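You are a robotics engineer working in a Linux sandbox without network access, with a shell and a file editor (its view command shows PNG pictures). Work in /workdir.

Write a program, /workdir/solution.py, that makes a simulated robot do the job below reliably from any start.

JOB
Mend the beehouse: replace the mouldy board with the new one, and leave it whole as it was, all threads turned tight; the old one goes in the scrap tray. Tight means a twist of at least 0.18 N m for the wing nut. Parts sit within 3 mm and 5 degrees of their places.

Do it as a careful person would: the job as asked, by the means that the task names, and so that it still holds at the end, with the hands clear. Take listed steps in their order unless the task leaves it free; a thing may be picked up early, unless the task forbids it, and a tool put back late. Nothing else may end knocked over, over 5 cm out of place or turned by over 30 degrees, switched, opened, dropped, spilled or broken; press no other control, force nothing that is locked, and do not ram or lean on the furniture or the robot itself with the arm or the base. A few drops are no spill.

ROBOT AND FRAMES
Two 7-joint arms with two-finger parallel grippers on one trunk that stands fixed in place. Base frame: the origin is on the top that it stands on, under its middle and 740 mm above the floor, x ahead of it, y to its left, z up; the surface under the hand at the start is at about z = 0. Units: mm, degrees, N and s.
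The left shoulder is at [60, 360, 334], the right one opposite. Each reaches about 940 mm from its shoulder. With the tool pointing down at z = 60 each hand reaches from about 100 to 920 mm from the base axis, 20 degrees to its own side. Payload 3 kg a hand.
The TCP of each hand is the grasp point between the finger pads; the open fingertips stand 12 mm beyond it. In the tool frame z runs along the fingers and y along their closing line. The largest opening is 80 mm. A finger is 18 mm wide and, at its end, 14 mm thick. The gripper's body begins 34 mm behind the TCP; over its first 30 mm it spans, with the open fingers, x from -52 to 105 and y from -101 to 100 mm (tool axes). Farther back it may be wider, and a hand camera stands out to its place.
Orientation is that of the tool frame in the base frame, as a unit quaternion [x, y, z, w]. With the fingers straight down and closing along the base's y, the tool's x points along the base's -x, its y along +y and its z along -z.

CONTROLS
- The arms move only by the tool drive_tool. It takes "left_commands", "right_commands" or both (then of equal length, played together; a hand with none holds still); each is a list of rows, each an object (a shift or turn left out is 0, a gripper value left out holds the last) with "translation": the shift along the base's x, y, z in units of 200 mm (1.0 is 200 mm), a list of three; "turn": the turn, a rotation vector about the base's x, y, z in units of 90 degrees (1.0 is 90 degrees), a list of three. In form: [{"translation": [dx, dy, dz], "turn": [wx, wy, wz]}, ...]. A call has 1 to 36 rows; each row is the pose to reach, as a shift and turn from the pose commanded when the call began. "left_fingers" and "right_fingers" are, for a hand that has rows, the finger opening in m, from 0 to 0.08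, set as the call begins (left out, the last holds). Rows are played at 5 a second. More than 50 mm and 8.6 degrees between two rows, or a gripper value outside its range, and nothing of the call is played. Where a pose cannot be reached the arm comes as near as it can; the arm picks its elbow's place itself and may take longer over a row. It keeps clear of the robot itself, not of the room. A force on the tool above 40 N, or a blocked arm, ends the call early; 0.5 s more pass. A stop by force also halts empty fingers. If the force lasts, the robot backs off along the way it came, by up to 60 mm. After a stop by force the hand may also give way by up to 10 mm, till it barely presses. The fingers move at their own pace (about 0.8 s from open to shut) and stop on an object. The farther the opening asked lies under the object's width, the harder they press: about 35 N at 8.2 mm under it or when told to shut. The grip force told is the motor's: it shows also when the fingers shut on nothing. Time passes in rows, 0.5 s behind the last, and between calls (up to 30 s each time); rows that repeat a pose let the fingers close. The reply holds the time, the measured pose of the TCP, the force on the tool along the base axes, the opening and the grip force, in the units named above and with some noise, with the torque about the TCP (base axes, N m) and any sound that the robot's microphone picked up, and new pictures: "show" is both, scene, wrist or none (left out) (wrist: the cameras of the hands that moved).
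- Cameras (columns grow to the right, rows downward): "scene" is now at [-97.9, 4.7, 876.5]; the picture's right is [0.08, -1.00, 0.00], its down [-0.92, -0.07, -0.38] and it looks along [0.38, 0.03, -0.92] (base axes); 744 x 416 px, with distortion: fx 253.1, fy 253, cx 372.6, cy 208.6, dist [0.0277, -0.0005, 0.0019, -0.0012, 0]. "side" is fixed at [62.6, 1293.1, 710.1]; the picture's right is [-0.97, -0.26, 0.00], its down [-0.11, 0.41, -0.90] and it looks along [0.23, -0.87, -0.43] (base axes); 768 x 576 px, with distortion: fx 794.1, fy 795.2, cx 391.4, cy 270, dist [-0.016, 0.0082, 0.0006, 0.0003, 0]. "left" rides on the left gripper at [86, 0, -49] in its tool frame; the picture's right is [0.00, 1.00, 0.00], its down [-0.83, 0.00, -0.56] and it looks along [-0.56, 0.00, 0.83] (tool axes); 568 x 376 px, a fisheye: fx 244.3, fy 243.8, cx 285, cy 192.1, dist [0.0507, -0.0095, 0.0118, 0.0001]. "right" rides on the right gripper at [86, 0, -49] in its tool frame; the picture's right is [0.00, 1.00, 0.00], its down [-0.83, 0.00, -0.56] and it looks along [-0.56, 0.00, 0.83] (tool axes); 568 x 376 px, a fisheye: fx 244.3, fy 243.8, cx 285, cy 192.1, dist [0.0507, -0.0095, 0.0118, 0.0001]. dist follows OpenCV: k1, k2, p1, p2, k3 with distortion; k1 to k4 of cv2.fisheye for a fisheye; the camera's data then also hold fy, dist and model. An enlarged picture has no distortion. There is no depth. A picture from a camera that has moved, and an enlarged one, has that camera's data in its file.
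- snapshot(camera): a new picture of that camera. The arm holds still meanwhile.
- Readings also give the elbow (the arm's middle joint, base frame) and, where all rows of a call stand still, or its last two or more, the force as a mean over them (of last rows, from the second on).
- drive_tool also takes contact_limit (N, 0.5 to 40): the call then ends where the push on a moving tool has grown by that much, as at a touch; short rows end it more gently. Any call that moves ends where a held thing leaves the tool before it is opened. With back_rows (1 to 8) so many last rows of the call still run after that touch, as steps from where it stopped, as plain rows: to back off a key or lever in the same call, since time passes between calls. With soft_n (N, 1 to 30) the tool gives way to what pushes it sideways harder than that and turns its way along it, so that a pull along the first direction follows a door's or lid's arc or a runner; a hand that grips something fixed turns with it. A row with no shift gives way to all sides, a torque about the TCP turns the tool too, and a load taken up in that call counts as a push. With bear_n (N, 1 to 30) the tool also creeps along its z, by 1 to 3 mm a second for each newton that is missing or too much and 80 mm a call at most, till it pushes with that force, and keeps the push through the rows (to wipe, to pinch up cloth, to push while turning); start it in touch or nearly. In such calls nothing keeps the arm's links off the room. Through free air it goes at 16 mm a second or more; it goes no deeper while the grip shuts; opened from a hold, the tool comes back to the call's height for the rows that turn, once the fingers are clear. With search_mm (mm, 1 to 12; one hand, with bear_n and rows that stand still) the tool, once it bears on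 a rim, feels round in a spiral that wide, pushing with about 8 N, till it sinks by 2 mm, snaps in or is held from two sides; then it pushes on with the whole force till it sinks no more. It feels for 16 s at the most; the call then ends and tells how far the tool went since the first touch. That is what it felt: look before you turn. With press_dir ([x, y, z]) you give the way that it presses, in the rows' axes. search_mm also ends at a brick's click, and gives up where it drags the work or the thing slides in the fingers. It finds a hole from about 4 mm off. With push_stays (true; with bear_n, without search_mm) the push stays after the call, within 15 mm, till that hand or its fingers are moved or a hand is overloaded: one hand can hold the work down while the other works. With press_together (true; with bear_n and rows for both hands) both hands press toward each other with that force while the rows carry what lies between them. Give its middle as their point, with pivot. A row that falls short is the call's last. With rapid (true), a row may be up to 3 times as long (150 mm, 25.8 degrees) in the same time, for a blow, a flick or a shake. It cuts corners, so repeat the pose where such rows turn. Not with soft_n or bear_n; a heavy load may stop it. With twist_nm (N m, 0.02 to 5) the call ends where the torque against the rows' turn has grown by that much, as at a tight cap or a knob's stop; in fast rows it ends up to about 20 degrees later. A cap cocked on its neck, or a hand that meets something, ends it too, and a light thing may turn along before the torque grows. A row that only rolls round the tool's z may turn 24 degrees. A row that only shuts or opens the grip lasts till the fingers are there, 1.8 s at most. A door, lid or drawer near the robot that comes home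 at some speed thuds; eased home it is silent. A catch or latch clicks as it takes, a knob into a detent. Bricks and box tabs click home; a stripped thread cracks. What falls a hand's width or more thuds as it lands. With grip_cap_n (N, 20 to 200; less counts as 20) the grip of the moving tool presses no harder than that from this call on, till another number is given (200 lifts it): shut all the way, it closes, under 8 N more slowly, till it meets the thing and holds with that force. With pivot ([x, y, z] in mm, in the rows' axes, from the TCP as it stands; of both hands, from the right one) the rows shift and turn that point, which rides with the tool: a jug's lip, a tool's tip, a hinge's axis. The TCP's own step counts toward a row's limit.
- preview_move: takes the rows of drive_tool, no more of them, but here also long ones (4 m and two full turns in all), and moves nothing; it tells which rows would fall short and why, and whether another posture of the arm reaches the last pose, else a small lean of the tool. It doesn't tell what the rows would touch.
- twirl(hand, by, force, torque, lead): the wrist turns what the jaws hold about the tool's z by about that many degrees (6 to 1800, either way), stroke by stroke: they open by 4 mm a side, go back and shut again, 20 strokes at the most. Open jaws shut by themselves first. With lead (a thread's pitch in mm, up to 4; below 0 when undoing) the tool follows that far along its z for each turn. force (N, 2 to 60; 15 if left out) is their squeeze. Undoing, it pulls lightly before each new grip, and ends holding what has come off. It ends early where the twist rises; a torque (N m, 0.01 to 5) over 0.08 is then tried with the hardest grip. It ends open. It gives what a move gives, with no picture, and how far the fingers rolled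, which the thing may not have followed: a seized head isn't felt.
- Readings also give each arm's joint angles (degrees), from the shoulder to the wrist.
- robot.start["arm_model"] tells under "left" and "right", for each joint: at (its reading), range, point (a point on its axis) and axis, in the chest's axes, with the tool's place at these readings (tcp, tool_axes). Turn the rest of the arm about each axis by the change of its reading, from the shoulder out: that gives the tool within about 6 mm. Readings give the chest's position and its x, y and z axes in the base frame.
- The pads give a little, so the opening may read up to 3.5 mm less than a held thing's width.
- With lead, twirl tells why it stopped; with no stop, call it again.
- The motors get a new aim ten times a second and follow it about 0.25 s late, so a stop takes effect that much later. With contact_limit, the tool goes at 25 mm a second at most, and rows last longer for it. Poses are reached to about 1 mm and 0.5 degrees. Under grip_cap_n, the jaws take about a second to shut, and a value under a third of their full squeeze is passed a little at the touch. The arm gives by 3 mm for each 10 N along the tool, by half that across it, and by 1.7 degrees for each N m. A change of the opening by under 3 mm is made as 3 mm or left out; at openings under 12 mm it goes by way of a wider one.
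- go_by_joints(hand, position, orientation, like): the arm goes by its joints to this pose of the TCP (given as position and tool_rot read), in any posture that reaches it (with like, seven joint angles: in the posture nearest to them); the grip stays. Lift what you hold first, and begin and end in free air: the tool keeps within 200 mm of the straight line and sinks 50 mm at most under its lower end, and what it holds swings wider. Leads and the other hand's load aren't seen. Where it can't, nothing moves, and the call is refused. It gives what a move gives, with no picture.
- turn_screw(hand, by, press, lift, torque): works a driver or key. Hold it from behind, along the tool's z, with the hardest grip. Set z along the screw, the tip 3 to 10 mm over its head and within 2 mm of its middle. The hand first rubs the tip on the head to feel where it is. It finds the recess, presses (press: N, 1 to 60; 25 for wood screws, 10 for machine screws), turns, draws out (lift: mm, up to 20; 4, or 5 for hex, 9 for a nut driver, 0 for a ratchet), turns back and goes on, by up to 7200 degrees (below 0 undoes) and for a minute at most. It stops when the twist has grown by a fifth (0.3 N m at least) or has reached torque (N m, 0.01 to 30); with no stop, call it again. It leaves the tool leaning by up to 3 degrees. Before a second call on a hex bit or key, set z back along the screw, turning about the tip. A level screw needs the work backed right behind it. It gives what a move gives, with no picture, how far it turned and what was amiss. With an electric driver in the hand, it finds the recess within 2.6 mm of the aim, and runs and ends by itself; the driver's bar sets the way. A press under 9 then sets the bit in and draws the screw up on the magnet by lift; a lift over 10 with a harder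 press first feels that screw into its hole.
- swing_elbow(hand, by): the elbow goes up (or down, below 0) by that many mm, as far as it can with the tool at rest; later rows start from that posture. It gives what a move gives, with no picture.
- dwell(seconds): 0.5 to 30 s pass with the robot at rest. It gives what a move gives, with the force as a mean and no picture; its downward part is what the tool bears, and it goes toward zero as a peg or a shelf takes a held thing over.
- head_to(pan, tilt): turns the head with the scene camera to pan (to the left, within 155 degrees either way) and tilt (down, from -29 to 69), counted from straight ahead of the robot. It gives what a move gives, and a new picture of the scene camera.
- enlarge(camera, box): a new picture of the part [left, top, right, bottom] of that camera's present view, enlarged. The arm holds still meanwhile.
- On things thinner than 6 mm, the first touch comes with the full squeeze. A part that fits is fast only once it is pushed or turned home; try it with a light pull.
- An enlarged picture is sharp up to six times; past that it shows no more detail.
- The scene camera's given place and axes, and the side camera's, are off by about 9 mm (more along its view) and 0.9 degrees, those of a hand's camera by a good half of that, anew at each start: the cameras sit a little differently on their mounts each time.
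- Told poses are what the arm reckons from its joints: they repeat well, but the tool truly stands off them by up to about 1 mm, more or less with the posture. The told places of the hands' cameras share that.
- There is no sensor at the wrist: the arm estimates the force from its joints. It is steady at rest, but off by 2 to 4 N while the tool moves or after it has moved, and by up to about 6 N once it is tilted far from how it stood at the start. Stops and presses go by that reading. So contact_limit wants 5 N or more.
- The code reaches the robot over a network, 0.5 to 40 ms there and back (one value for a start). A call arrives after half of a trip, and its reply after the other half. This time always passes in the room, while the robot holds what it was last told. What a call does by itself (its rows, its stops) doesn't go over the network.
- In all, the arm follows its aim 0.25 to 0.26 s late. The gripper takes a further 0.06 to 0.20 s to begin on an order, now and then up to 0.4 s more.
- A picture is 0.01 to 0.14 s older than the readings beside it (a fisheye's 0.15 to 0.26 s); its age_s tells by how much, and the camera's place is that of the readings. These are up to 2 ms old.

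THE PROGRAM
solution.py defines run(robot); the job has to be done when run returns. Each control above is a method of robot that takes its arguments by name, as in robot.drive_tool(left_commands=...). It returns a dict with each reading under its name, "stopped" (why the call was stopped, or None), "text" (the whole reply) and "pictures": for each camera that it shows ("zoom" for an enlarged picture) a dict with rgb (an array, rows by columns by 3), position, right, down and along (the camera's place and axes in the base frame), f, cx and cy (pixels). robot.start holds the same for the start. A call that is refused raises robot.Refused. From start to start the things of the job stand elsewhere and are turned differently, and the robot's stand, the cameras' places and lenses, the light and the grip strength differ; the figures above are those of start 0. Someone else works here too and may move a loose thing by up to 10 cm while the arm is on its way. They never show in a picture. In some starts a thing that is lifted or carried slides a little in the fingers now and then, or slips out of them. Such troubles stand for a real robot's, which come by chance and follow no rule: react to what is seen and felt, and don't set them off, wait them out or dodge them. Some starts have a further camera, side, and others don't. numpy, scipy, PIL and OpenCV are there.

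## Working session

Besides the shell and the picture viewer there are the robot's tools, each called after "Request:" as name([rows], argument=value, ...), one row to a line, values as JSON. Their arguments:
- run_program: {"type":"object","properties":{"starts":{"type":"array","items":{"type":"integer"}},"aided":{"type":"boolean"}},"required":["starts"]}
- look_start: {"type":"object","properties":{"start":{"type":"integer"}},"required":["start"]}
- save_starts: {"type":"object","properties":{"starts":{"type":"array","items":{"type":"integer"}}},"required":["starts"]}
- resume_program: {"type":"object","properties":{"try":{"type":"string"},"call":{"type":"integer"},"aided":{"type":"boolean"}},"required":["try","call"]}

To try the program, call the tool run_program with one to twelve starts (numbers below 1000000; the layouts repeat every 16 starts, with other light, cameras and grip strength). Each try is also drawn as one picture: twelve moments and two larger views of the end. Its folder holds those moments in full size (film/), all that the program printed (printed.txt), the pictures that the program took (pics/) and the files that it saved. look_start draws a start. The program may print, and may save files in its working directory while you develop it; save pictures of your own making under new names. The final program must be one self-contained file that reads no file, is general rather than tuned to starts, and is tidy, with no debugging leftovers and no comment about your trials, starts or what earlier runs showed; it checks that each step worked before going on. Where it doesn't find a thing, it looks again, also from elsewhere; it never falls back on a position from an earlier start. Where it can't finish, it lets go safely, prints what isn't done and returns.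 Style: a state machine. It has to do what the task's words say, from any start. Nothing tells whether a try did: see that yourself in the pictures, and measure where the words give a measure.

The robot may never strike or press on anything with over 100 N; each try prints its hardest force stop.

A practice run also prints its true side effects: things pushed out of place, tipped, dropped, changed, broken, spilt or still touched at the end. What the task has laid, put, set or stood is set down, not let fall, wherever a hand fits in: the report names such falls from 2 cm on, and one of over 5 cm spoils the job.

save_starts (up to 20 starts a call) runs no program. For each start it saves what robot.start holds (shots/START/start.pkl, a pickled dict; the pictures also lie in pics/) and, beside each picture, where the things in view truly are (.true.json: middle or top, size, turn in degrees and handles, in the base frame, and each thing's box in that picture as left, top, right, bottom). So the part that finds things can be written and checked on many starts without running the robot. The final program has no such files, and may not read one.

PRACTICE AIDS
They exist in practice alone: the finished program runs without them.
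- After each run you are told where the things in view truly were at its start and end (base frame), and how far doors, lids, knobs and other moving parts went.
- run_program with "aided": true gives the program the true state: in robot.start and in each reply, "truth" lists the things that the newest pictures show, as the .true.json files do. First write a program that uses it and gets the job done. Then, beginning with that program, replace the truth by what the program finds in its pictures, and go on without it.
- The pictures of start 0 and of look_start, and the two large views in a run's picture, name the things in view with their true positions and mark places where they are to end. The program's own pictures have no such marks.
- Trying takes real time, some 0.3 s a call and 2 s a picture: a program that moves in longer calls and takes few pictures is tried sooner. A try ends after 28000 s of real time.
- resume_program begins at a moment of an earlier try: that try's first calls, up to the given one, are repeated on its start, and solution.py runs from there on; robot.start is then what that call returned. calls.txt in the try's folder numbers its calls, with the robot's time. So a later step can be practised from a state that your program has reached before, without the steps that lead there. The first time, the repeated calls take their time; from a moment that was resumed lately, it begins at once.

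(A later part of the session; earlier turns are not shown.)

```bash
cd /workdir; cat > sumry.py <<'E'
import json,glob,pickle,sys
for s in range(16):
    d=pickle.load(open(f'shots/{s}/start.pkl','rb'))
    print('=====',s,list(d['pictures']),d['left_position'],d['left_tool_rot'],d['right_position'],d['right_tool_rot'],d['head pan, tilt'],d['chest position'],d['pictures']['scene']['position'])
    th={}
    for f in glob.glob(f'shots/{s}/pics/*.true.json'):
        for t in json.load(open(f))['things']:
            th[(t['name'],tuple(t.get('centre',t.get('top'))))]=t
    for k,t in sorted(th.items(),key=lambda kv:kv[0][1][2]):
        print('  ',t['name'],k[1],t['size'],t['yaw'],{a:b for a,b in t.items() if a not in('name','centre','top','size','yaw','box','foot_top_z','tilt')})
E
python3 sumry.py; python3 -c "import cv2,scipy,numpy;print(cv2.__version__,scipy.__version__,numpy.__version__)"; python3 -c "import matplotlib"; python3 -c "import sklearn"; python3 -c "import torch"
```

```text
===== 0 ['scene', 'right', 'left', 'side'] [398.2, 544.1, 399.3] [0.001, 1.0, -0.001, 0.0] [482.4, 51.1, 424.8] [0.0, 1.0, 0.0, 0.0] [4.3, 67.6] [-0.1, 0.1, 333.9] [-97.9   4.7 876.5]
   scrap tray (208.0, -84.0, 4.0) [110.0, 200.0] -75.0 {}
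   new board (267.0, 373.0, 8.0) [58.0, 150.0, 16.0] -178.0 {}
   blue nest board (285.0, 170.0, 30.0) [58.0, 150.0, 16.0] -90.0 {}
   white nest board (285.0, 170.0, 46.0) [58.0, 150.0, 16.0] -90.0 {}
   red nest board (285.0, 170.0, 62.0) [58.0, 150.0, 16.0] -90.0 {}
   mouldy board (285.0, 170.0, 78.0) [58.0, 150.0, 16.0] -90.0 {}
   green nest board (285.0, 170.0, 94.0) [58.0, 150.0, 16.0] -90.0 {}
   orange nest board (285.0, 170.0, 110.0) [58.0, 150.0, 16.0] -90.0 {}
   nest roof (285.0, 170.0, 133.0) [92.0, 176.0, 30.0] -90.0 {}
   leaflet (600.0, 98.0, 133.0) [420.0, 193.0, 265.0] -88.0 {}
   wing nut (240.0, 170.0, 158.0) [36.0, 15.0, 20.0] -90.0 {}
   wing nut (330.0, 170.0, 158.0) [36.0, 15.0, 20.0] -90.0 {}
===== 1 ['scene', 'right', 'left', 'side'] [459.0, 490.5, 363.5] [0.0, 1.0, 0.0, 0.0] [515.1, 78.1, 395.7] [0.0, 1.0, 0.0, 0.0] [7.8, 63.9] [-0.0, -0.1, 334.1] [-92.3   9.3 879.3]
   scrap tray (295.0, -125.0, 4.0) [110.0, 200.0] -122.0 {}
   new board (359.0, 345.0, 8.0) [58.0, 150.0, 16.0] 76.0 {}
   blue nest board (235.0, 170.0, 30.0) [58.0, 150.0, 16.0] -90.0 {}
   white nest board (235.0, 170.0, 46.0) [58.0, 150.0, 16.0] -90.0 {}
   red nest board (235.0, 170.0, 62.0) [58.0, 150.0, 16.0] -90.0 {}
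   mouldy board (235.0, 170.0, 78.0) [58.0, 150.0, 16.0] -90.0 {}
   green nest board (235.0, 170.0, 94.0) [58.0, 150.0, 16.0] -90.0 {}
   orange nest board (235.0, 170.0, 110.0) [58.0, 150.0, 16.0] -90.0 {}
   nest roof (235.0, 170.0, 133.0) [92.0, 176.0, 30.0] -90.0 {}
   leaflet (583.0, 154.0, 133.0) [420.0, 193.0, 265.0] -90.0 {}
   wing nut (190.0, 170.0, 158.0) [36.0, 15.0, 20.0] -90.0 {}
   wing nut (280.0, 170.0, 158.0) [36.0, 15.0, 20.0] -90.0 {}
===== 2 ['scene', 'right', 'left', 'side'] [479.5, 346.9, 347.0] [0.0, 1.0, 0.0, 0.001] [484.3, -33.4, 386.4] [0.0, 1.0, 0.0, 0.0] [16.2, 68.0] [0.0, 0.0, 334.1] [-100.8   17.2  876. ]
   scrap tray (204.0, -145.0, 4.0) [110.0, 200.0] -94.0 {}
   new board (319.0, 343.0, 8.0) [58.0, 150.0, 16.0] -78.0 {}
   blue nest board (285.0, 120.0, 30.0) [58.0, 150.0, 16.0] -90.0 {}
   white nest board (285.0, 120.0, 46.0) [58.0, 150.0, 16.0] -90.0 {}
   red nest board (285.0, 120.0, 62.0) [58.0, 150.0, 16.0] -90.0 {}
   mouldy board (285.0, 120.0, 78.0) [58.0, 150.0, 16.0] -90.0 {}
   slate foot (285.0, 120.0, 81.0) [110.0, 190.0, 161.0] -90.0 {}
   green nest board (285.0, 120.0, 94.0) [58.0, 150.0, 16.0] -90.0 {}
   orange nest board (285.0, 120.0, 110.0) [58.0, 150.0, 16.0] -90.0 {}
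   nest roof (285.0, 120.0, 133.0) [92.0, 176.0, 30.0] -90.0 {}
   leaflet (577.0, 0.0, 133.0) [420.0, 193.0, 265.0] -88.0 {}
   wing nut (240.0, 120.0, 158.0) [36.0, 15.0, 20.0] -90.0 {}
   wing nut (330.0, 120.0, 158.0) [36.0, 15.0, 20.0] -90.0 {}
===== 3 ['scene', 'right', 'left', 'side'] [517.1, 409.7, 368.3] [0.001, 1.0, 0.0, 0.0] [557.5, -52.1, 318.4] [0.0, 1.0, 0.001, 0.001] [1.9, 65.2] [-0.0, -0.0, 334.1] [-94.3   2.3 879.2]
   scrap tray (278.0, -190.0, 4.0) [110.0, 200.0] -58.0 {}
   new board (279.0, 360.0, 8.0) [58.0, 150.0, 16.0] 136.0 {}
   scrap tray (278.0, -190.0, 14.0) [120.0, 210.0, 28.0] -58.0 {}
   blue nest board (285.0, 120.0, 30.0) [58.0, 150.0, 16.0] -90.0 {}
   white nest board (285.0, 120.0, 46.0) [58.0, 150.0, 16.0] -90.0 {}
   red nest board (285.0, 120.0, 62.0) [58.0, 150.0, 16.0] -90.0 {}
   mouldy board (285.0, 120.0, 78.0) [58.0, 150.0, 16.0] -90.0 {}
   slate foot (285.0, 120.0, 81.0) [110.0, 190.0, 161.0] -90.0 {}
   green nest board (285.0, 120.0, 94.0) [58.0, 150.0, 16.0] -90.0 {}
   orange nest board (285.0, 120.0, 110.0) [58.0, 150.0, 16.0] -90.0 {}
   nest roof (285.0, 120.0, 133.0) [92.0, 176.0, 30.0] -90.0 {}
   leaflet (604.0, 224.0, 133.0) [420.0, 193.0, 265.0] -91.0 {}
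   wing nut (240.0, 120.0, 158.0) [36.0, 15.0, 20.0] -90.0 {}
   wing nut (330.0, 120.0, 158.0) [36.0, 15.0, 20.0] -90.0 {}
===== 4 ['scene', 'right', 'left', 'side'] [489.3, 490.0, 419.4] [0.0, 1.0, 0.0, 0.0] [528.5, -71.3, 320.5] [0.0, 1.0, 0.0, 0.0] [25.4, 69.9] [-0.1, 0.0, 333.8] [-106.9   25.2  874.1]
   scrap tray (211.0, -167.0, 4.0) [110.0, 200.0] -107.0 {}
   new board (218.0, 496.0, 8.0) [58.0, 150.0, 16.0] -48.0 {}
   blue nest board (285.0, 120.0, 30.0) [58.0, 150.0, 16.0] -90.0 {}
   white nest board (285.0, 120.0, 46.0) [58.0, 150.0, 16.0] -90.0 {}
   red nest board (285.0, 120.0, 62.0) [58.0, 150.0, 16.0] -90.0 {}
   mouldy board (285.0, 120.0, 78.0) [58.0, 150.0, 16.0] -90.0 {}
   slate foot (285.0, 120.0, 81.0) [110.0, 190.0, 161.0] -90.0 {}
   green nest board (285.0, 120.0, 94.0) [58.0, 150.0, 16.0] -90.0 {}
   orange nest board (285.0, 120.0, 110.0) [58.0, 150.0, 16.0] -90.0 {}
   nest roof (285.0, 120.0, 133.0) [92.0, 176.0, 30.0] -90.0 {}
   leaflet (572.0, 89.0, 133.0) [420.0, 193.0, 265.0] -79.0 {}
   wing nut (240.0, 120.0, 158.0) [36.0, 15.0, 20.0] -90.0 {}
   wing nut (330.0, 120.0, 158.0) [36.0, 15.0, 20.0] -90.0 {}
===== 5 ['scene', 'right', 'left', 'side'] [473.3, 514.5, 417.2] [-0.001, 1.0, 0.0, 0.001] [566.7, 1.1, 364.0] [0.0, 1.0, 0.0, 0.0] [11.1, 63.0] [0.1, 0.0, 334.0] [-92.3  13.3 881.8]
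   scrap tray (257.0, -72.0, 4.0) [110.0, 200.0] -75.0 {}
   new board (354.0, 325.0, 8.0) [58.0, 150.0, 16.0] 56.0 {}
   blue nest board (285.0, 170.0, 30.0) [58.0, 150.0, 16.0] -90.0 {}
   white nest board (285.0, 170.0, 46.0) [58.0, 150.0, 16.0] -90.0 {}
   red nest board (285.0, 170.0, 62.0) [58.0, 150.0, 16.0] -90.0 {}
   mouldy board (285.0, 170.0, 78.0) [58.0, 150.0, 16.0] -90.0 {}
   green nest board (285.0, 170.0, 94.0) [58.0, 150.0, 16.0] -90.0 {}
   orange nest board (285.0, 170.0, 110.0) [58.0, 150.0, 16.0] -90.0 {}
   nest roof (285.0, 170.0, 133.0) [92.0, 176.0, 30.0] -90.0 {}
   leaflet (570.0, 48.0, 133.0) [420.0, 193.0, 265.0] -84.0 {}
   wing nut (240.0, 170.0, 158.0) [36.0, 15.0, 20.0] -90.0 {}
   wing nut (330.0, 170.0, 158.0) [36.0, 15.0, 20.0] -90.0 {}
===== 6 ['scene', 'right', 'left', 'side'] [542.5, 338.2, 327.6] [0.0, 1.0, 0.0, 0.0] [555.4, -70.3, 335.3] [0.0, 1.0, 0.0, 0.001] [9.1, 60.6] [-0.0, 0.0, 333.9] [-88.7  11.4 884.7]
   scrap tray (329.0, -289.0, 4.0) [110.0, 200.0] -81.0 {}
   new board (298.0, 359.0, 8.0) [58.0, 150.0, 16.0] 52.0 {}
   blue nest board (285.0, 120.0, 30.0) [58.0, 150.0, 16.0] -90.0 {}
   white nest board (285.0, 120.0, 46.0) [58.0, 150.0, 16.0] -90.0 {}
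   red nest board (285.0, 120.0, 62.0) [58.0, 150.0, 16.0] -90.0 {}
   mouldy board (285.0, 120.0, 78.0) [58.0, 150.0, 16.0] -90.0 {}
   green nest board (285.0, 120.0, 94.0) [58.0, 150.0, 16.0] -90.0 {}
   orange nest board (285.0, 120.0, 110.0) [58.0, 150.0, 16.0] -90.0 {}
   nest roof (285.0, 120.0, 133.0) [92.0, 176.0, 30.0] -90.0 {}
   leaflet (504.0, 89.0, 133.0) [420.0, 193.0, 265.0] -89.0 {}
   wing nut (240.0, 120.0, 158.0) [36.0, 15.0, 20.0] -90.0 {}
   wing nut (330.0, 120.0, 158.0) [36.0, 15.0, 20.0] -90.0 {}
===== 7 ['scene', 'right', 'left', 'side'] [458.2, 469.2, 337.9] [0.002, 1.0, 0.001, 0.0] [635.3, 1.8, 335.8] [0.0, 1.0, 0.0, 0.0] [5.3, 61.2] [-0.1, 0.2, 334.0] [-88.9   6.6 884. ]
   scrap tray (318.0, -216.0, 4.0) [110.0, 200.0] -74.0 {}
   new board (271.0, 435.0, 8.0) [58.0, 150.0, 16.0] 126.0 {}
   blue nest board (285.0, 170.0, 30.0) [58.0, 150.0, 16.0] -90.0 {}
   white nest board (285.0, 170.0, 46.0) [58.0, 150.0, 16.0] -90.0 {}
   red nest board (285.0, 170.0, 62.0) [58.0, 150.0, 16.0] -90.0 {}
   mouldy board (285.0, 170.0, 78.0) [58.0, 150.0, 16.0] -90.0 {}
   green nest board (285.0, 170.0, 94.0) [58.0, 150.0, 16.0] -90.0 {}
   orange nest board (285.0, 170.0, 110.0) [58.0, 150.0, 16.0] -90.0 {}
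   nest roof (285.0, 170.0, 133.0) [92.0, 176.0, 30.0] -90.0 {}
   leaflet (577.0, 78.0, 133.0) [420.0, 193.0, 265.0] -85.0 {}
   wing nut (240.0, 170.0, 158.0) [36.0, 15.0, 20.0] -90.0 {}
   wing nut (330.0, 170.0, 158.0) [36.0, 15.0, 20.0] -90.0 {}
===== 8 ['scene', 'right', 'left', 'side'] [358.4, 486.1, 352.3] [0.0, 1.0, 0.0, 0.0] [485.2, 10.5, 407.7] [0.0, 1.0, 0.0, 0.0] [-2.3, 67.4] [0.2, -0.1, 333.9] [-97.4  -2.6 876.8]
   scrap tray (229.0, -183.0, 4.0) [110.0, 200.0] -113.0 {}
   new board (409.0, 387.0, 8.0) [58.0, 150.0, 16.0] 143.0 {}
   blue nest board (235.0, 170.0, 30.0) [58.0, 150.0, 16.0] -90.0 {}
   white nest board (235.0, 170.0, 46.0) [58.0, 150.0, 16.0] -90.0 {}
   red nest board (235.0, 170.0, 62.0) [58.0, 150.0, 16.0] -90.0 {}
   mouldy board (235.0, 170.0, 78.0) [58.0, 150.0, 16.0] -90.0 {}
   green nest board (235.0, 170.0, 94.0) [58.0, 150.0, 16.0] -90.0 {}
   orange nest board (235.0, 170.0, 110.0) [58.0, 150.0, 16.0] -90.0 {}
   nest roof (235.0, 170.0, 133.0) [92.0, 176.0, 30.0] -90.0 {}
   leaflet (555.0, 70.0, 133.0) [420.0, 193.0, 265.0] -84.0 {}
   wing nut (190.0, 170.0, 158.0) [36.0, 15.0, 20.0] -90.0 {}
   wing nut (280.0, 170.0, 158.0) [36.0, 15.0, 20.0] -90.0 {}
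===== 9 ['scene', 'right', 'left', 'side'] [508.3, 288.7, 339.9] [-0.002, 1.0, 0.0, 0.0] [527.9, -220.4, 424.6] [0.0, 1.0, 0.0, 0.0] [-2.0, 66.5] [-0.2, -0.1, 333.9] [-96.1  -2.3 877.7]
   scrap tray (383.0, -301.0, 4.0) [110.0, 200.0] -52.0 {}
   new board (104.0, 195.0, 8.0) [58.0, 150.0, 16.0] 92.0 {}
   scrap tray (383.0, -301.0, 14.0) [120.0, 210.0, 28.0] -52.0 {}
   blue nest board (235.0, 70.0, 30.0) [58.0, 150.0, 16.0] -90.0 {}
   white nest board (235.0, 70.0, 46.0) [58.0, 150.0, 16.0] -90.0 {}
   red nest board (235.0, 70.0, 62.0) [58.0, 150.0, 16.0] -90.0 {}
   mouldy board (235.0, 70.0, 78.0) [58.0, 150.0, 16.0] -90.0 {}
   green nest board (235.0, 70.0, 94.0) [58.0, 150.0, 16.0] -90.0 {}
   orange nest board (235.0, 70.0, 110.0) [58.0, 150.0, 16.0] -90.0 {}
   nest roof (235.0, 70.0, 133.0) [92.0, 176.0, 30.0] -90.0 {}
   leaflet (528.0, 94.0, 133.0) [420.0, 193.0, 265.0] -74.0 {}
   wing nut (190.0, 70.0, 158.0) [36.0, 15.0, 20.0] -90.0 {}
   wing nut (280.0, 70.0, 158.0) [36.0, 15.0, 20.0] -90.0 {}
===== 10 ['scene', 'right', 'left', 'side'] [479.5, 316.6, 372.7] [0.0, 1.0, 0.0, 0.0] [563.0, -68.6, 316.3] [0.0, 1.0, 0.0, 0.0] [-3.0, 66.5] [0.1, -0.0, 334.0] [-96.1  -3.3 877.8]
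   scrap tray (334.0, -250.0, 4.0) [110.0, 200.0] -119.0 {}
   new board (228.0, 275.0, 8.0) [58.0, 150.0, 16.0] 131.0 {}
   scrap tray (334.0, -250.0, 14.0) [120.0, 210.0, 28.0] -119.0 {}
   blue nest board (285.0, 120.0, 30.0) [58.0, 150.0, 16.0] -90.0 {}
   white nest board (285.0, 120.0, 46.0) [58.0, 150.0, 16.0] -90.0 {}
   red nest board (285.0, 120.0, 62.0) [58.0, 150.0, 16.0] -90.0 {}
   mouldy board (285.0, 120.0, 78.0) [58.0, 150.0, 16.0] -90.0 {}
   green nest board (285.0, 120.0, 94.0) [58.0, 150.0, 16.0] -90.0 {}
   orange nest board (285.0, 120.0, 110.0) [58.0, 150.0, 16.0] -90.0 {}
   nest roof (285.0, 120.0, 133.0) [92.0, 176.0, 30.0] -90.0 {}
   leaflet (611.0, 217.0, 133.0) [420.0, 193.0, 265.0] -102.0 {}
   wing nut (240.0, 120.0, 158.0) [36.0, 15.0, 20.0] -90.0 {}
   wing nut (330.0, 120.0, 158.0) [36.0, 15.0, 20.0] -90.0 {}
===== 11 ['scene', 'right', 'left', 'side'] [436.5, 510.2, 343.7] [0.0, 1.0, 0.0, 0.0] [578.4, 17.8, 355.6] [-0.001, 1.0, 0.001, 0.0] [11.0, 62.5] [-0.0, -0.0, 333.9] [-91.6  13.3 882.4]
   scrap tray (309.0, -180.0, 4.0) [110.0, 200.0] -67.0 {}
   new board (357.0, 373.0, 8.0) [58.0, 150.0, 16.0] -75.0 {}
   blue nest board (285.0, 220.0, 30.0) [58.0, 150.0, 16.0] -90.0 {}
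   white nest board (285.0, 220.0, 46.0) [58.0, 150.0, 16.0] -90.0 {}
   red nest board (285.0, 220.0, 62.0) [58.0, 150.0, 16.0] -90.0 {}
   mouldy board (285.0, 220.0, 78.0) [58.0, 150.0, 16.0] -90.0 {}
   green nest board (285.0, 220.0, 94.0) [58.0, 150.0, 16.0] -90.0 {}
   orange nest board (285.0, 220.0, 110.0) [58.0, 150.0, 16.0] -90.0 {}
   nest roof (285.0, 220.0, 133.0) [92.0, 176.0, 30.0] -90.0 {}
   leaflet (596.0, 206.0, 133.0) [420.0, 193.0, 265.0] -94.0 {}
   wing nut (240.0, 220.0, 158.0) [36.0, 15.0, 20.0] -90.0 {}
   wing nut (330.0, 220.0, 158.0) [36.0, 15.0, 20.0] -90.0 {}
===== 12 ['scene', 'right', 'left', 'side'] [440.2, 512.0, 376.2] [0.0, 1.0, 0.0, 0.0] [483.0, 48.8, 403.7] [0.001, 1.0, 0.0, 0.0] [16.8, 66.8] [-0.1, -0.1, 334.0] [-99.2  18.4 877.4]
   scrap tray (198.0, -141.0, 4.0) [110.0, 200.0] -80.0 {}
   new board (267.0, 589.0, 8.0) [58.0, 150.0, 16.0] -16.0 {}
   blue nest board (285.0, 220.0, 30.0) [58.0, 150.0, 16.0] -90.0 {}
   white nest board (285.0, 220.0, 46.0) [58.0, 150.0, 16.0] -90.0 {}
   red nest board (285.0, 220.0, 62.0) [58.0, 150.0, 16.0] -90.0 {}
   mouldy board (285.0, 220.0, 78.0) [58.0, 150.0, 16.0] -90.0 {}
   green nest board (285.0, 220.0, 94.0) [58.0, 150.0, 16.0] -90.0 {}
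   orange nest board (285.0, 220.0, 110.0) [58.0, 150.0, 16.0] -90.0 {}
   nest roof (285.0, 220.0, 133.0) [92.0, 176.0, 30.0] -90.0 {}
   leaflet (585.0, 155.0, 133.0) [420.0, 193.0, 265.0] -74.0 {}
   wing nut (240.0, 220.0, 158.0) [36.0, 15.0, 20.0] -90.0 {}
   wing nut (330.0, 220.0, 158.0) [36.0, 15.0, 20.0] -90.0 {}
===== 13 ['scene', 'right', 'left', 'side'] [493.2, 368.2, 322.7] [0.0, 1.0, 0.0, 0.0] [482.8, -47.6, 377.1] [0.0, 1.0, 0.0, 0.0] [14.8, 64.3] [0.0, -0.1, 333.7] [-95.2  17.1 880.3]
   scrap tray (339.0, -151.0, 4.0) [110.0, 200.0] -99.0 {}
   new board (331.0, 385.0, 8.0) [58.0, 150.0, 16.0] -166.0 {}
   scrap tray (339.0, -151.0, 14.0) [120.0, 210.0, 28.0] -99.0 {}
   blue nest board (235.0, 120.0, 30.0) [58.0, 150.0, 16.0] -90.0 {}
   white nest board (235.0, 120.0, 46.0) [58.0, 150.0, 16.0] -90.0 {}
   red nest board (235.0, 120.0, 62.0) [58.0, 150.0, 16.0] -90.0 {}
   mouldy board (235.0, 120.0, 78.0) [58.0, 150.0, 16.0] -90.0 {}
   green nest board (235.0, 120.0, 94.0) [58.0, 150.0, 16.0] -90.0 {}
   orange nest board (235.0, 120.0, 110.0) [58.0, 150.0, 16.0] -90.0 {}
   nest roof (235.0, 120.0, 133.0) [92.0, 176.0, 30.0] -90.0 {}
   leaflet (589.0, 198.0, 133.0) [420.0, 193.0, 265.0] -92.0 {}
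   wing nut (190.0, 120.0, 158.0) [36.0, 15.0, 20.0] -90.0 {}
   wing nut (280.0, 120.0, 158.0) [36.0, 15.0, 20.0] -90.0 {}
===== 14 ['scene', 'right', 'left', 'side'] [428.0, 459.6, 349.1] [0.0, 1.0, 0.0, 0.0] [550.6, 101.4, 331.8] [0.0, 1.0, 0.0, 0.0] [21.5, 68.1] [-0.1, 0.0, 334.1] [-102.8   22.5  875.9]
   scrap tray (230.0, -160.0, 4.0) [110.0, 200.0] -105.0 {}
   new board (289.0, 402.0, 8.0) [58.0, 150.0, 16.0] -61.0 {}
   blue nest board (285.0, 220.0, 30.0) [58.0, 150.0, 16.0] -90.0 {}
   white nest board (285.0, 220.0, 46.0) [58.0, 150.0, 16.0] -90.0 {}
   red nest board (285.0, 220.0, 62.0) [58.0, 150.0, 16.0] -90.0 {}
   mouldy board (285.0, 220.0, 78.0) [58.0, 150.0, 16.0] -90.0 {}
   slate foot (285.0, 220.0, 81.0) [110.0, 190.0, 161.0] -90.0 {}
   green nest board (285.0, 220.0, 94.0) [58.0, 150.0, 16.0] -90.0 {}
   orange nest board (285.0, 220.0, 110.0) [58.0, 150.0, 16.0] -90.0 {}
   nest roof (285.0, 220.0, 133.0) [92.0, 176.0, 30.0] -90.0 {}
   leaflet (549.0, 165.0, 133.0) [420.0, 193.0, 265.0] -85.0 {}
   wing nut (240.0, 220.0, 158.0) [36.0, 15.0, 20.0] -90.0 {}
   wing nut (330.0, 220.0, 158.0) [36.0, 15.0, 20.0] -90.0 {}
===== 15 ['scene', 'right', 'left', 'side'] [447.5, 418.1, 415.4] [0.0, 1.0, 0.0, 0.0] [537.8, -35.2, 358.7] [0.0, 1.0, 0.0, 0.0] [19.5, 63.7] [0.1, 0.0, 333.9] [-95.9  22.7 880.9]
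   scrap tray (437.0, -149.0, 4.0) [110.0, 200.0] -104.0 {}
   new board (299.0, 446.0, 8.0) [58.0, 150.0, 16.0] 1.0 {}
   scrap tray (437.0, -149.0, 14.0) [120.0, 210.0, 28.0] -104.0 {}
   blue nest board (285.0, 120.0, 30.0) [58.0, 150.0, 16.0] -90.0 {}
   white nest board (285.0, 120.0, 46.0) [58.0, 150.0, 16.0] -90.0 {}
   red nest board (285.0, 120.0, 62.0) [58.0, 150.0, 16.0] -90.0 {}
   mouldy board (285.0, 120.0, 78.0) [58.0, 150.0, 16.0] -90.0 {}
   green nest board (285.0, 120.0, 94.0) [58.0, 150.0, 16.0] -90.0 {}
   orange nest board (285.0, 120.0, 110.0) [58.0, 150.0, 16.0] -90.0 {}
   nest roof (285.0, 120.0, 133.0) [92.0, 176.0, 30.0] -90.0 {}
   leaflet (571.0, 181.0, 133.0) [420.0, 193.0, 265.0] -101.0 {}
   wing nut (240.0, 120.0, 158.0) [36.0, 15.0, 20.0] -90.0 {}
   wing nut (330.0, 120.0, 158.0) [36.0, 15.0, 20.0] -90.0 {}
4.12.0 1.16.1 2.3.5Traceback (most recent call last):
  File "<string>", line 1, in <module>
    import matplotlib
ModuleNotFoundError: No module named 'matplotlib'
Traceback (most recent call last):
  File "<string>", line 1, in <module>
    import sklearn
ModuleNotFoundError: No module named 'sklearn'
Traceback (most recent call last):
  File "<string>", line 1, in <module>
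    import torch
ModuleNotFoundError: No module named 'torch'
```

```bash
cd /workdir; mkdir -p v; cat > mont.py <<'E'
import cv2,sys,numpy as np
def mont(files,out,cols=3,scale=1.0,labels=None):
    ims=[cv2.imread(f) if isinstance(f,str) else f for f in files]
    ims=[cv2.resize(i,None,fx=scale,fy=scale,interpolation=cv2.INTER_AREA if scale<1 else cv2.INTER_CUBIC) for i in ims]
    h=max(i.shape[0] for i in ims);w=max(i.shape[1] for i in ims)
    rows=(len(ims)+cols-1)//cols
    M=np.zeros((rows*h,cols*w,3),np.uint8)
    for k,i in enumerate(ims):
        i=i.copy()
        lab=labels[k] if labels else (files[k][-30:] if isinstance(files[k],str) else str(k))
        cv2.putText(i,lab,(3,12),cv2.FONT_HERSHEY_SIMPLEX,0.4,(0,255,255),1)
        M[k//cols*h:k//cols*h+i.shape[0],k%cols*w:k%cols*w+i.shape[1]]=i
    cv2.imwrite(out,M)
if __name__=='__main__':
    mont(sys.argv[4:],sys.argv[1],int(sys.argv[2]),float(sys.argv[3]))
E
python3 mont.py v/sc_a.png 2 1 shots/{0,1,2,3,4,5,6,7}/pics/000_scene.png;python3 mont.py v/sc_b.png 2 1 shots/{8,9,10,11,12,13,14,15}/pics/000_scene.png; python3 mont.py v/side_a.png 2 1 shots/{0,2,3,9}/pics/000_side.png
```

```text
(no output)
```

View /workdir/v/sc_a.png

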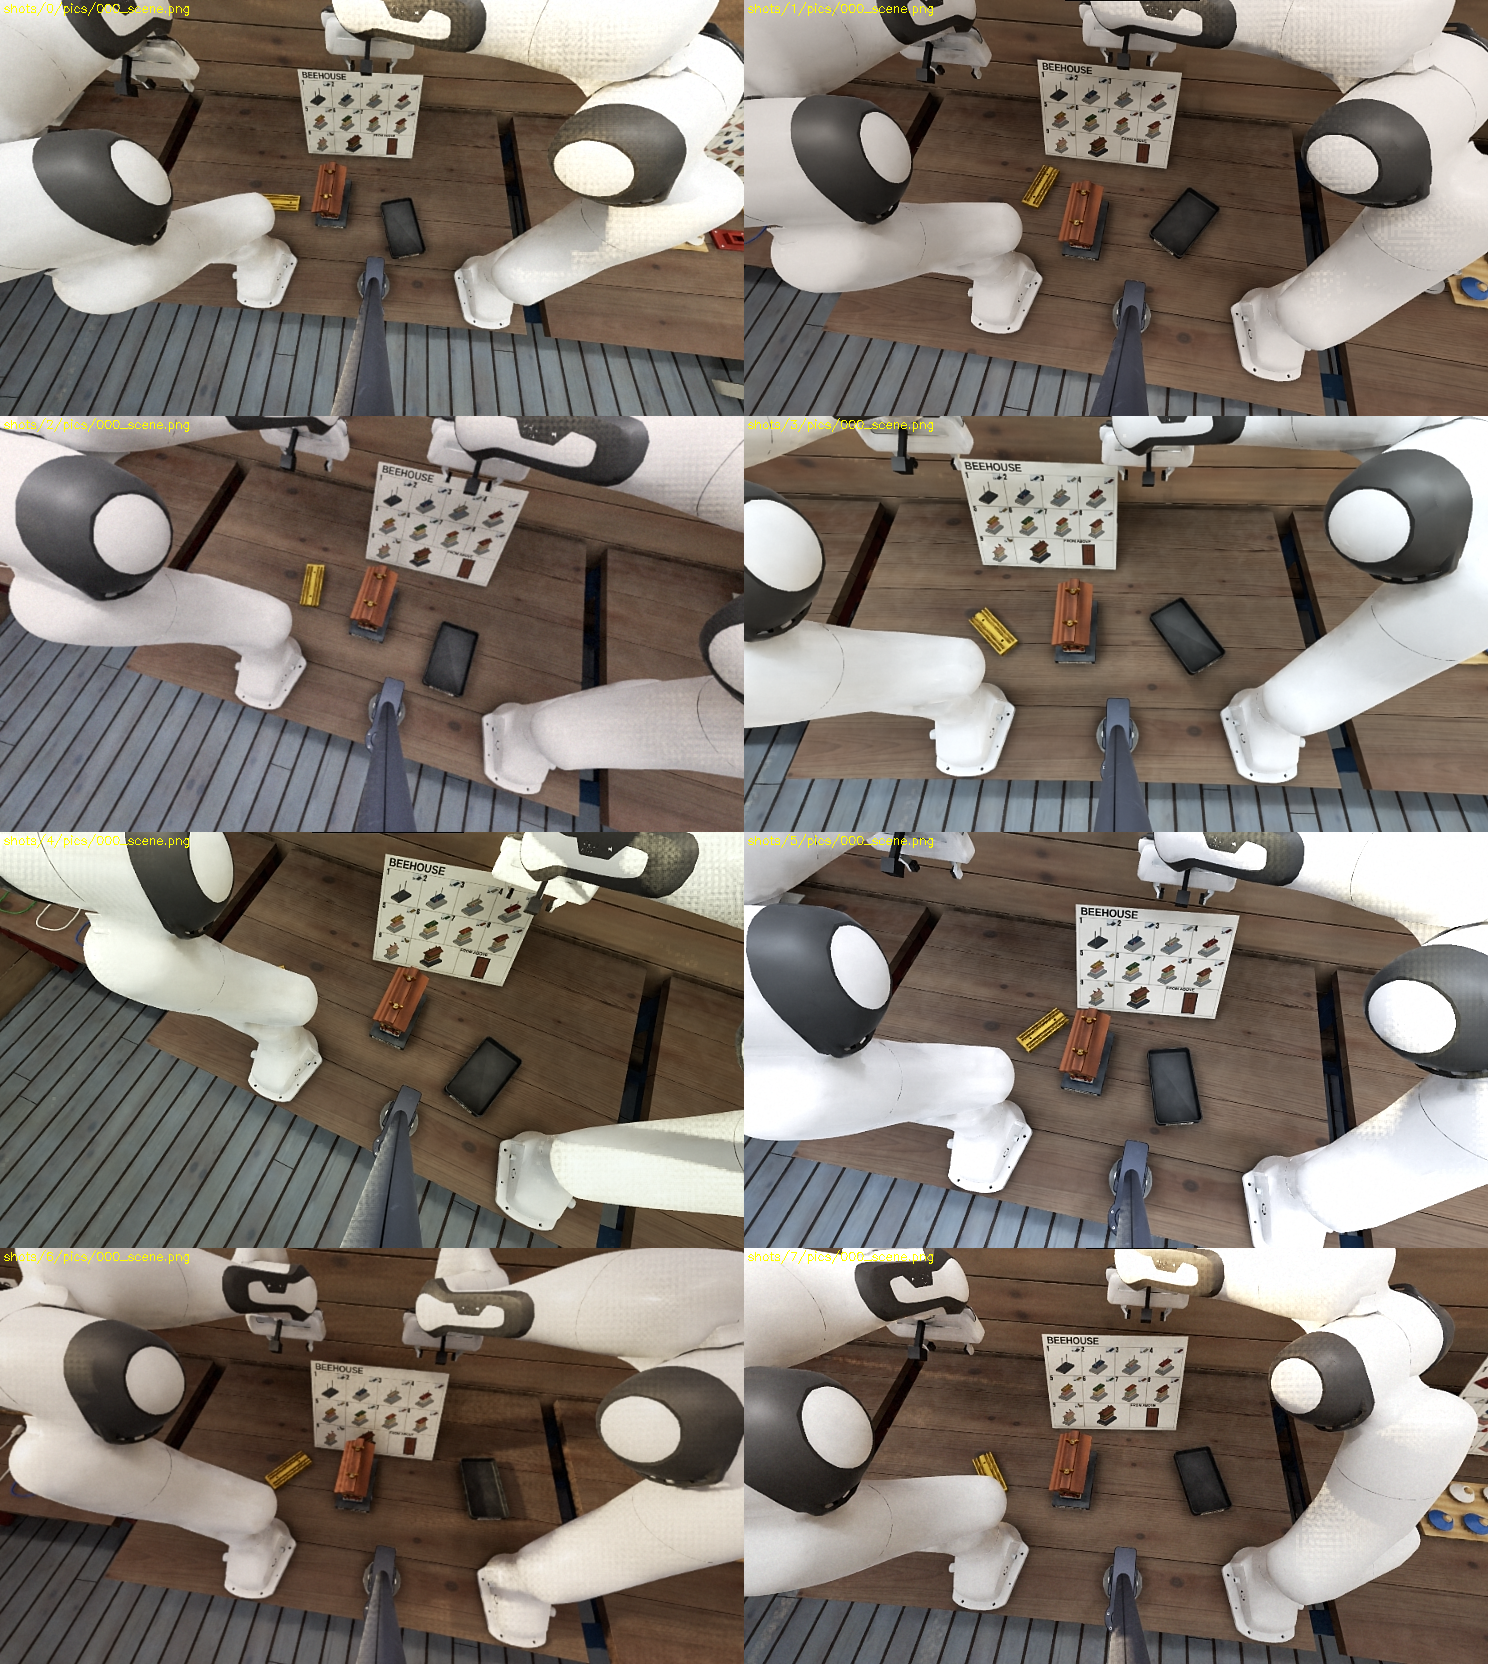

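View /workdir/v/sc_b.png

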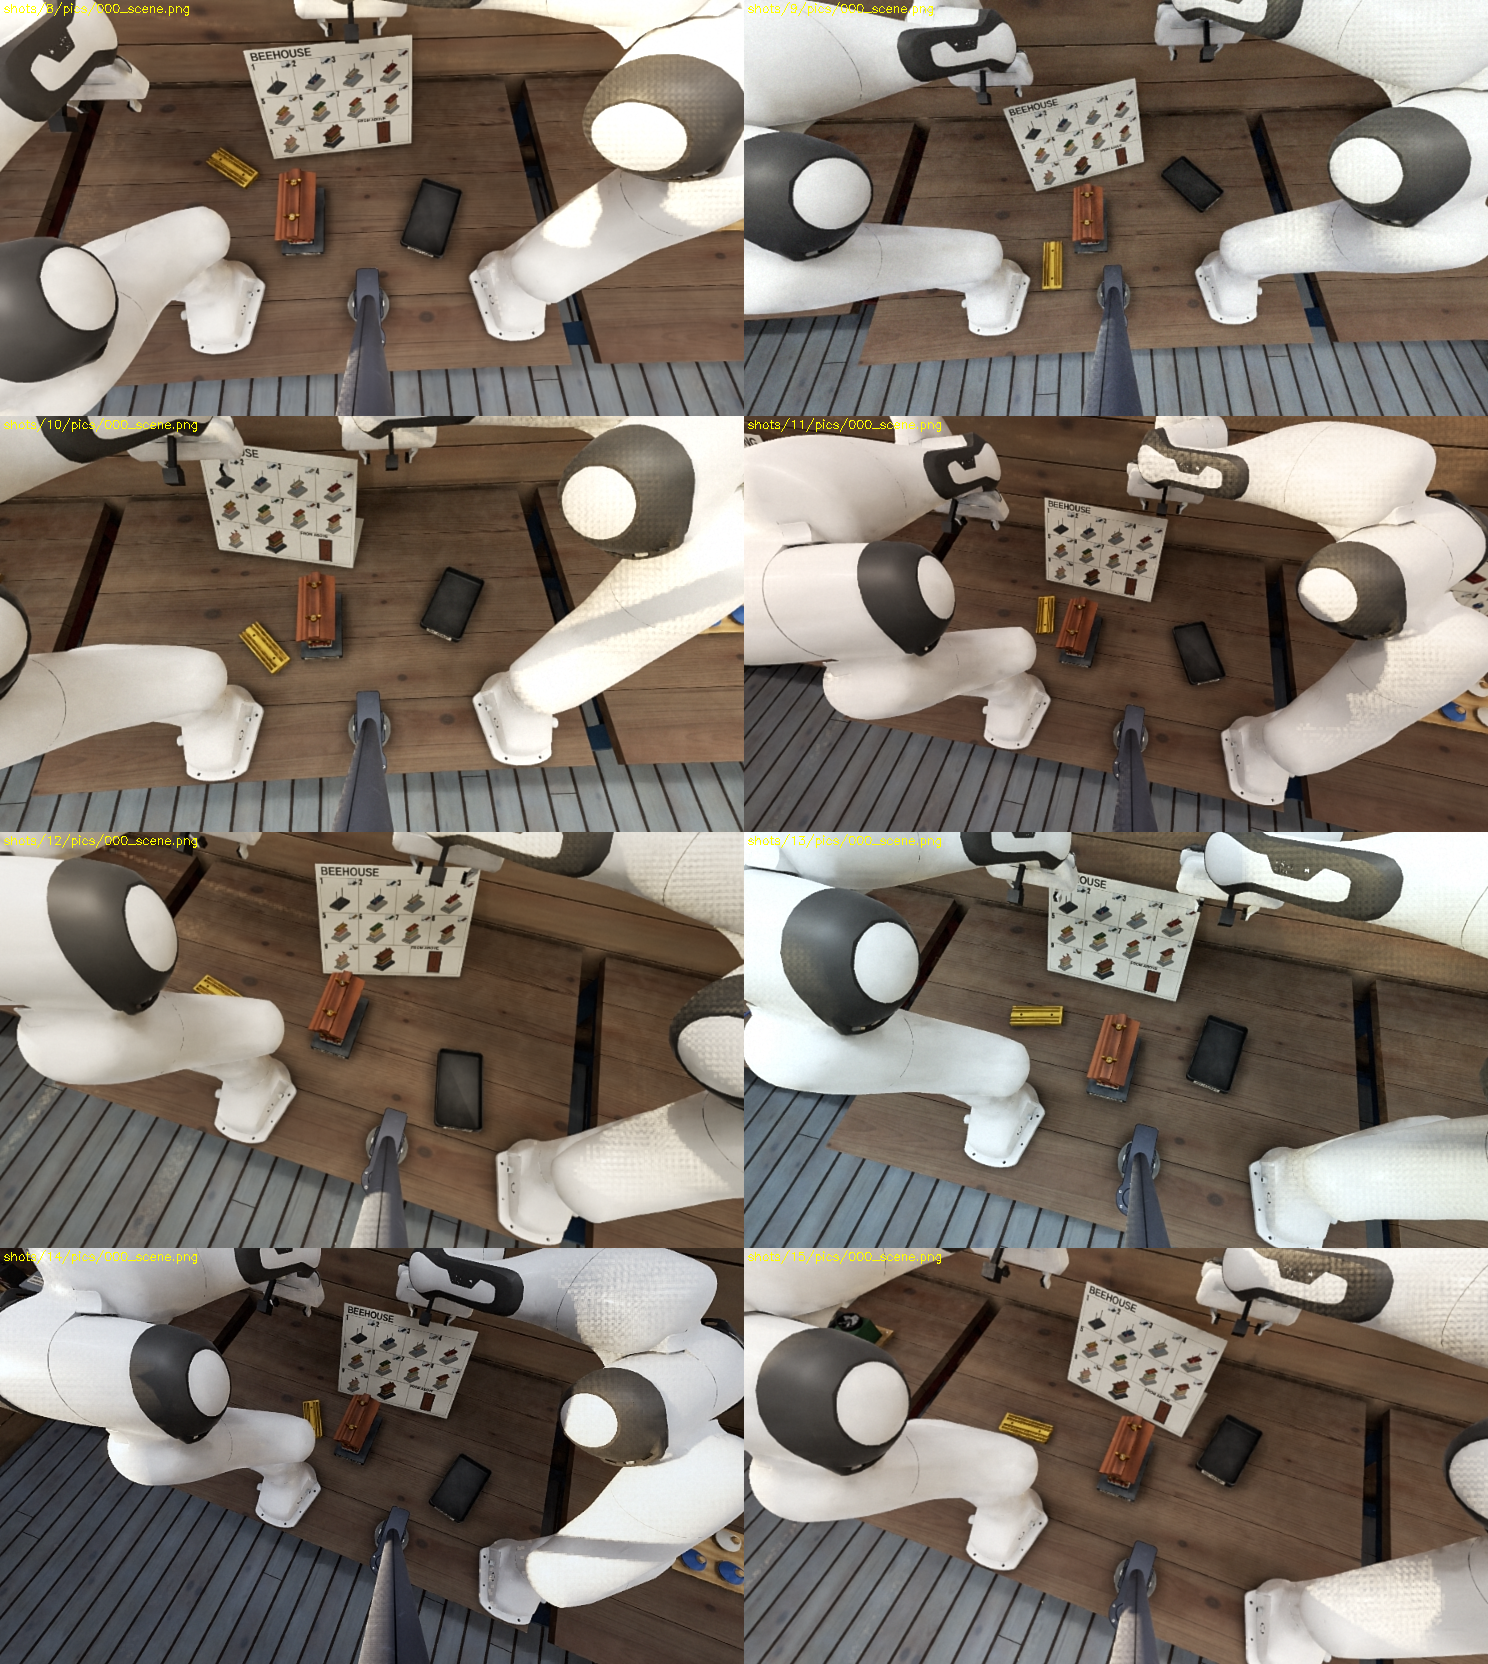

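View /workdir/v/side_a.png

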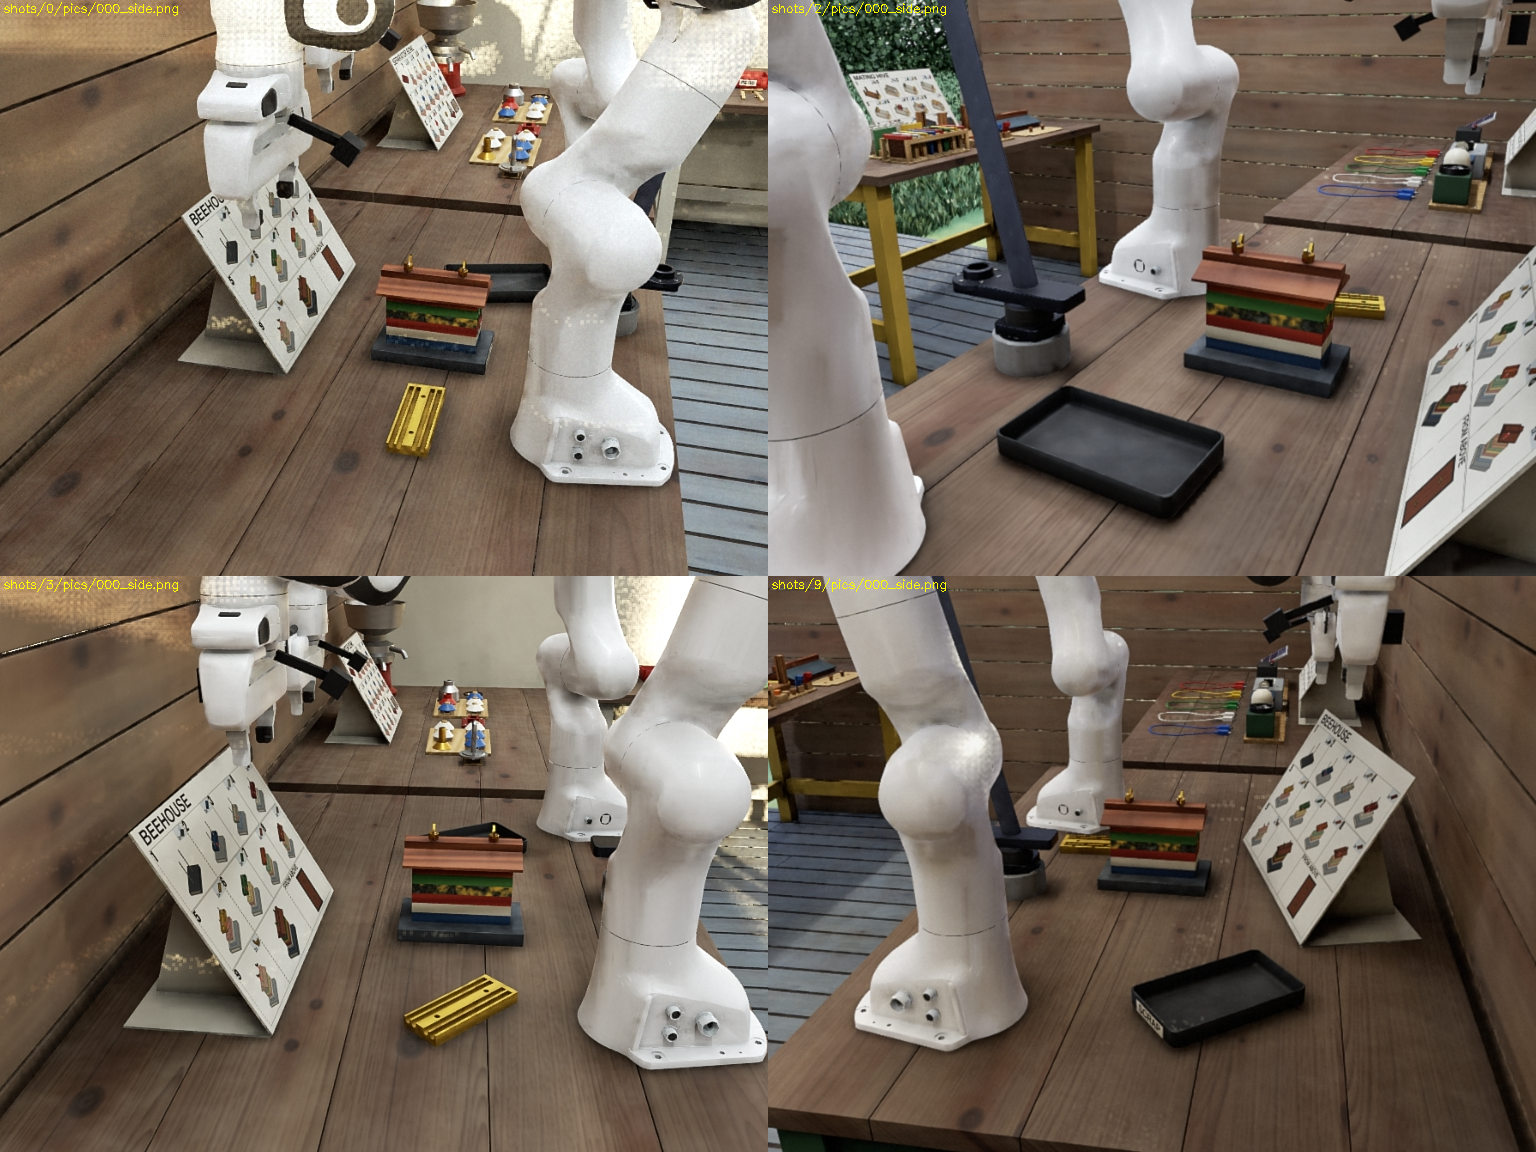

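```bash
cd /workdir; cat > solution.py <<'E'
import numpy as np, cv2, pickle, os, time
from scipy.spatial.transform import Rotation as R

DOWN = R.from_quat([0,1,0,0])
class H:
    def __init__(s, robot, side):
        s.r=robot; s.side=side
        s.p=np.array(robot.start[side+'_position'],float); s.R=R.from_quat(robot.start[side+'_tool_rot'])
    def go(s,p,Rt=None,step=45,**kw):
        p=np.array(p,float); Rt=Rt or s.R
        d=p-s.p; w=(Rt*s.R.inv()).as_rotvec(degrees=True)
        n=int(max(1,np.ceil(np.linalg.norm(d)/step),np.ceil(np.linalg.norm(w)/8)))
        rows=[{'translation':list(d*k/n/200),'turn':list(w*k/n/90)} for k in range(1,n+1)]
        o=s.r.drive_tool(**{s.side+'_commands':rows},**kw)
        s.p=p;s.R=Rt
        print(o['text'])
        return o
def run(robot):
    print(os.getcwd(), os.listdir('.'))
    print(robot.start.keys())
    L=H(robot,'left'); Rr=H(robot,'right')
    o=robot.enlarge(camera='scene',box=[290,60,430,165]); print(o['text']); print({k:(v if k!='rgb' else v.shape) for k,v in o['pictures']['zoom'].items()})
    o=robot.enlarge(camera='right',box=[175,95,315,180])
    o=robot.enlarge(camera='right',box=[315,95,455,180])
    o=robot.enlarge(camera='right',box=[175,175,315,260])
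    o=robot.enlarge(camera='right',box=[315,175,455,260])
    o=robot.enlarge(camera='side',box=[360,245,510,385]); print({k:(v if k!='rgb' else v.shape) for k,v in o['pictures']['zoom'].items()})
    o=robot.enlarge(camera='side',box=[370,370,470,470])
    Rr.go([400,-300,400])
    L.go([270,373,150],show='wrist')
    o=robot.enlarge(camera='left',box=[150,40,420,220]); print({k:(v if k!='rgb' else v.shape) for k,v in o['pictures']['zoom'].items()})
    L.go([270,373,260])
    L.go([240,170,260],show='both')
    L.go([240,170,200],show='wrist')
    o=robot.enlarge(camera='left',box=[225,150,345,270])
    L.go([240,170,300])
    L.go([240,330,300],R.from_euler('z',-90,degrees=True)*DOWN,show='wrist')
    L.go([285,300,200],show='wrist')
E
```

```text
(no output)
```

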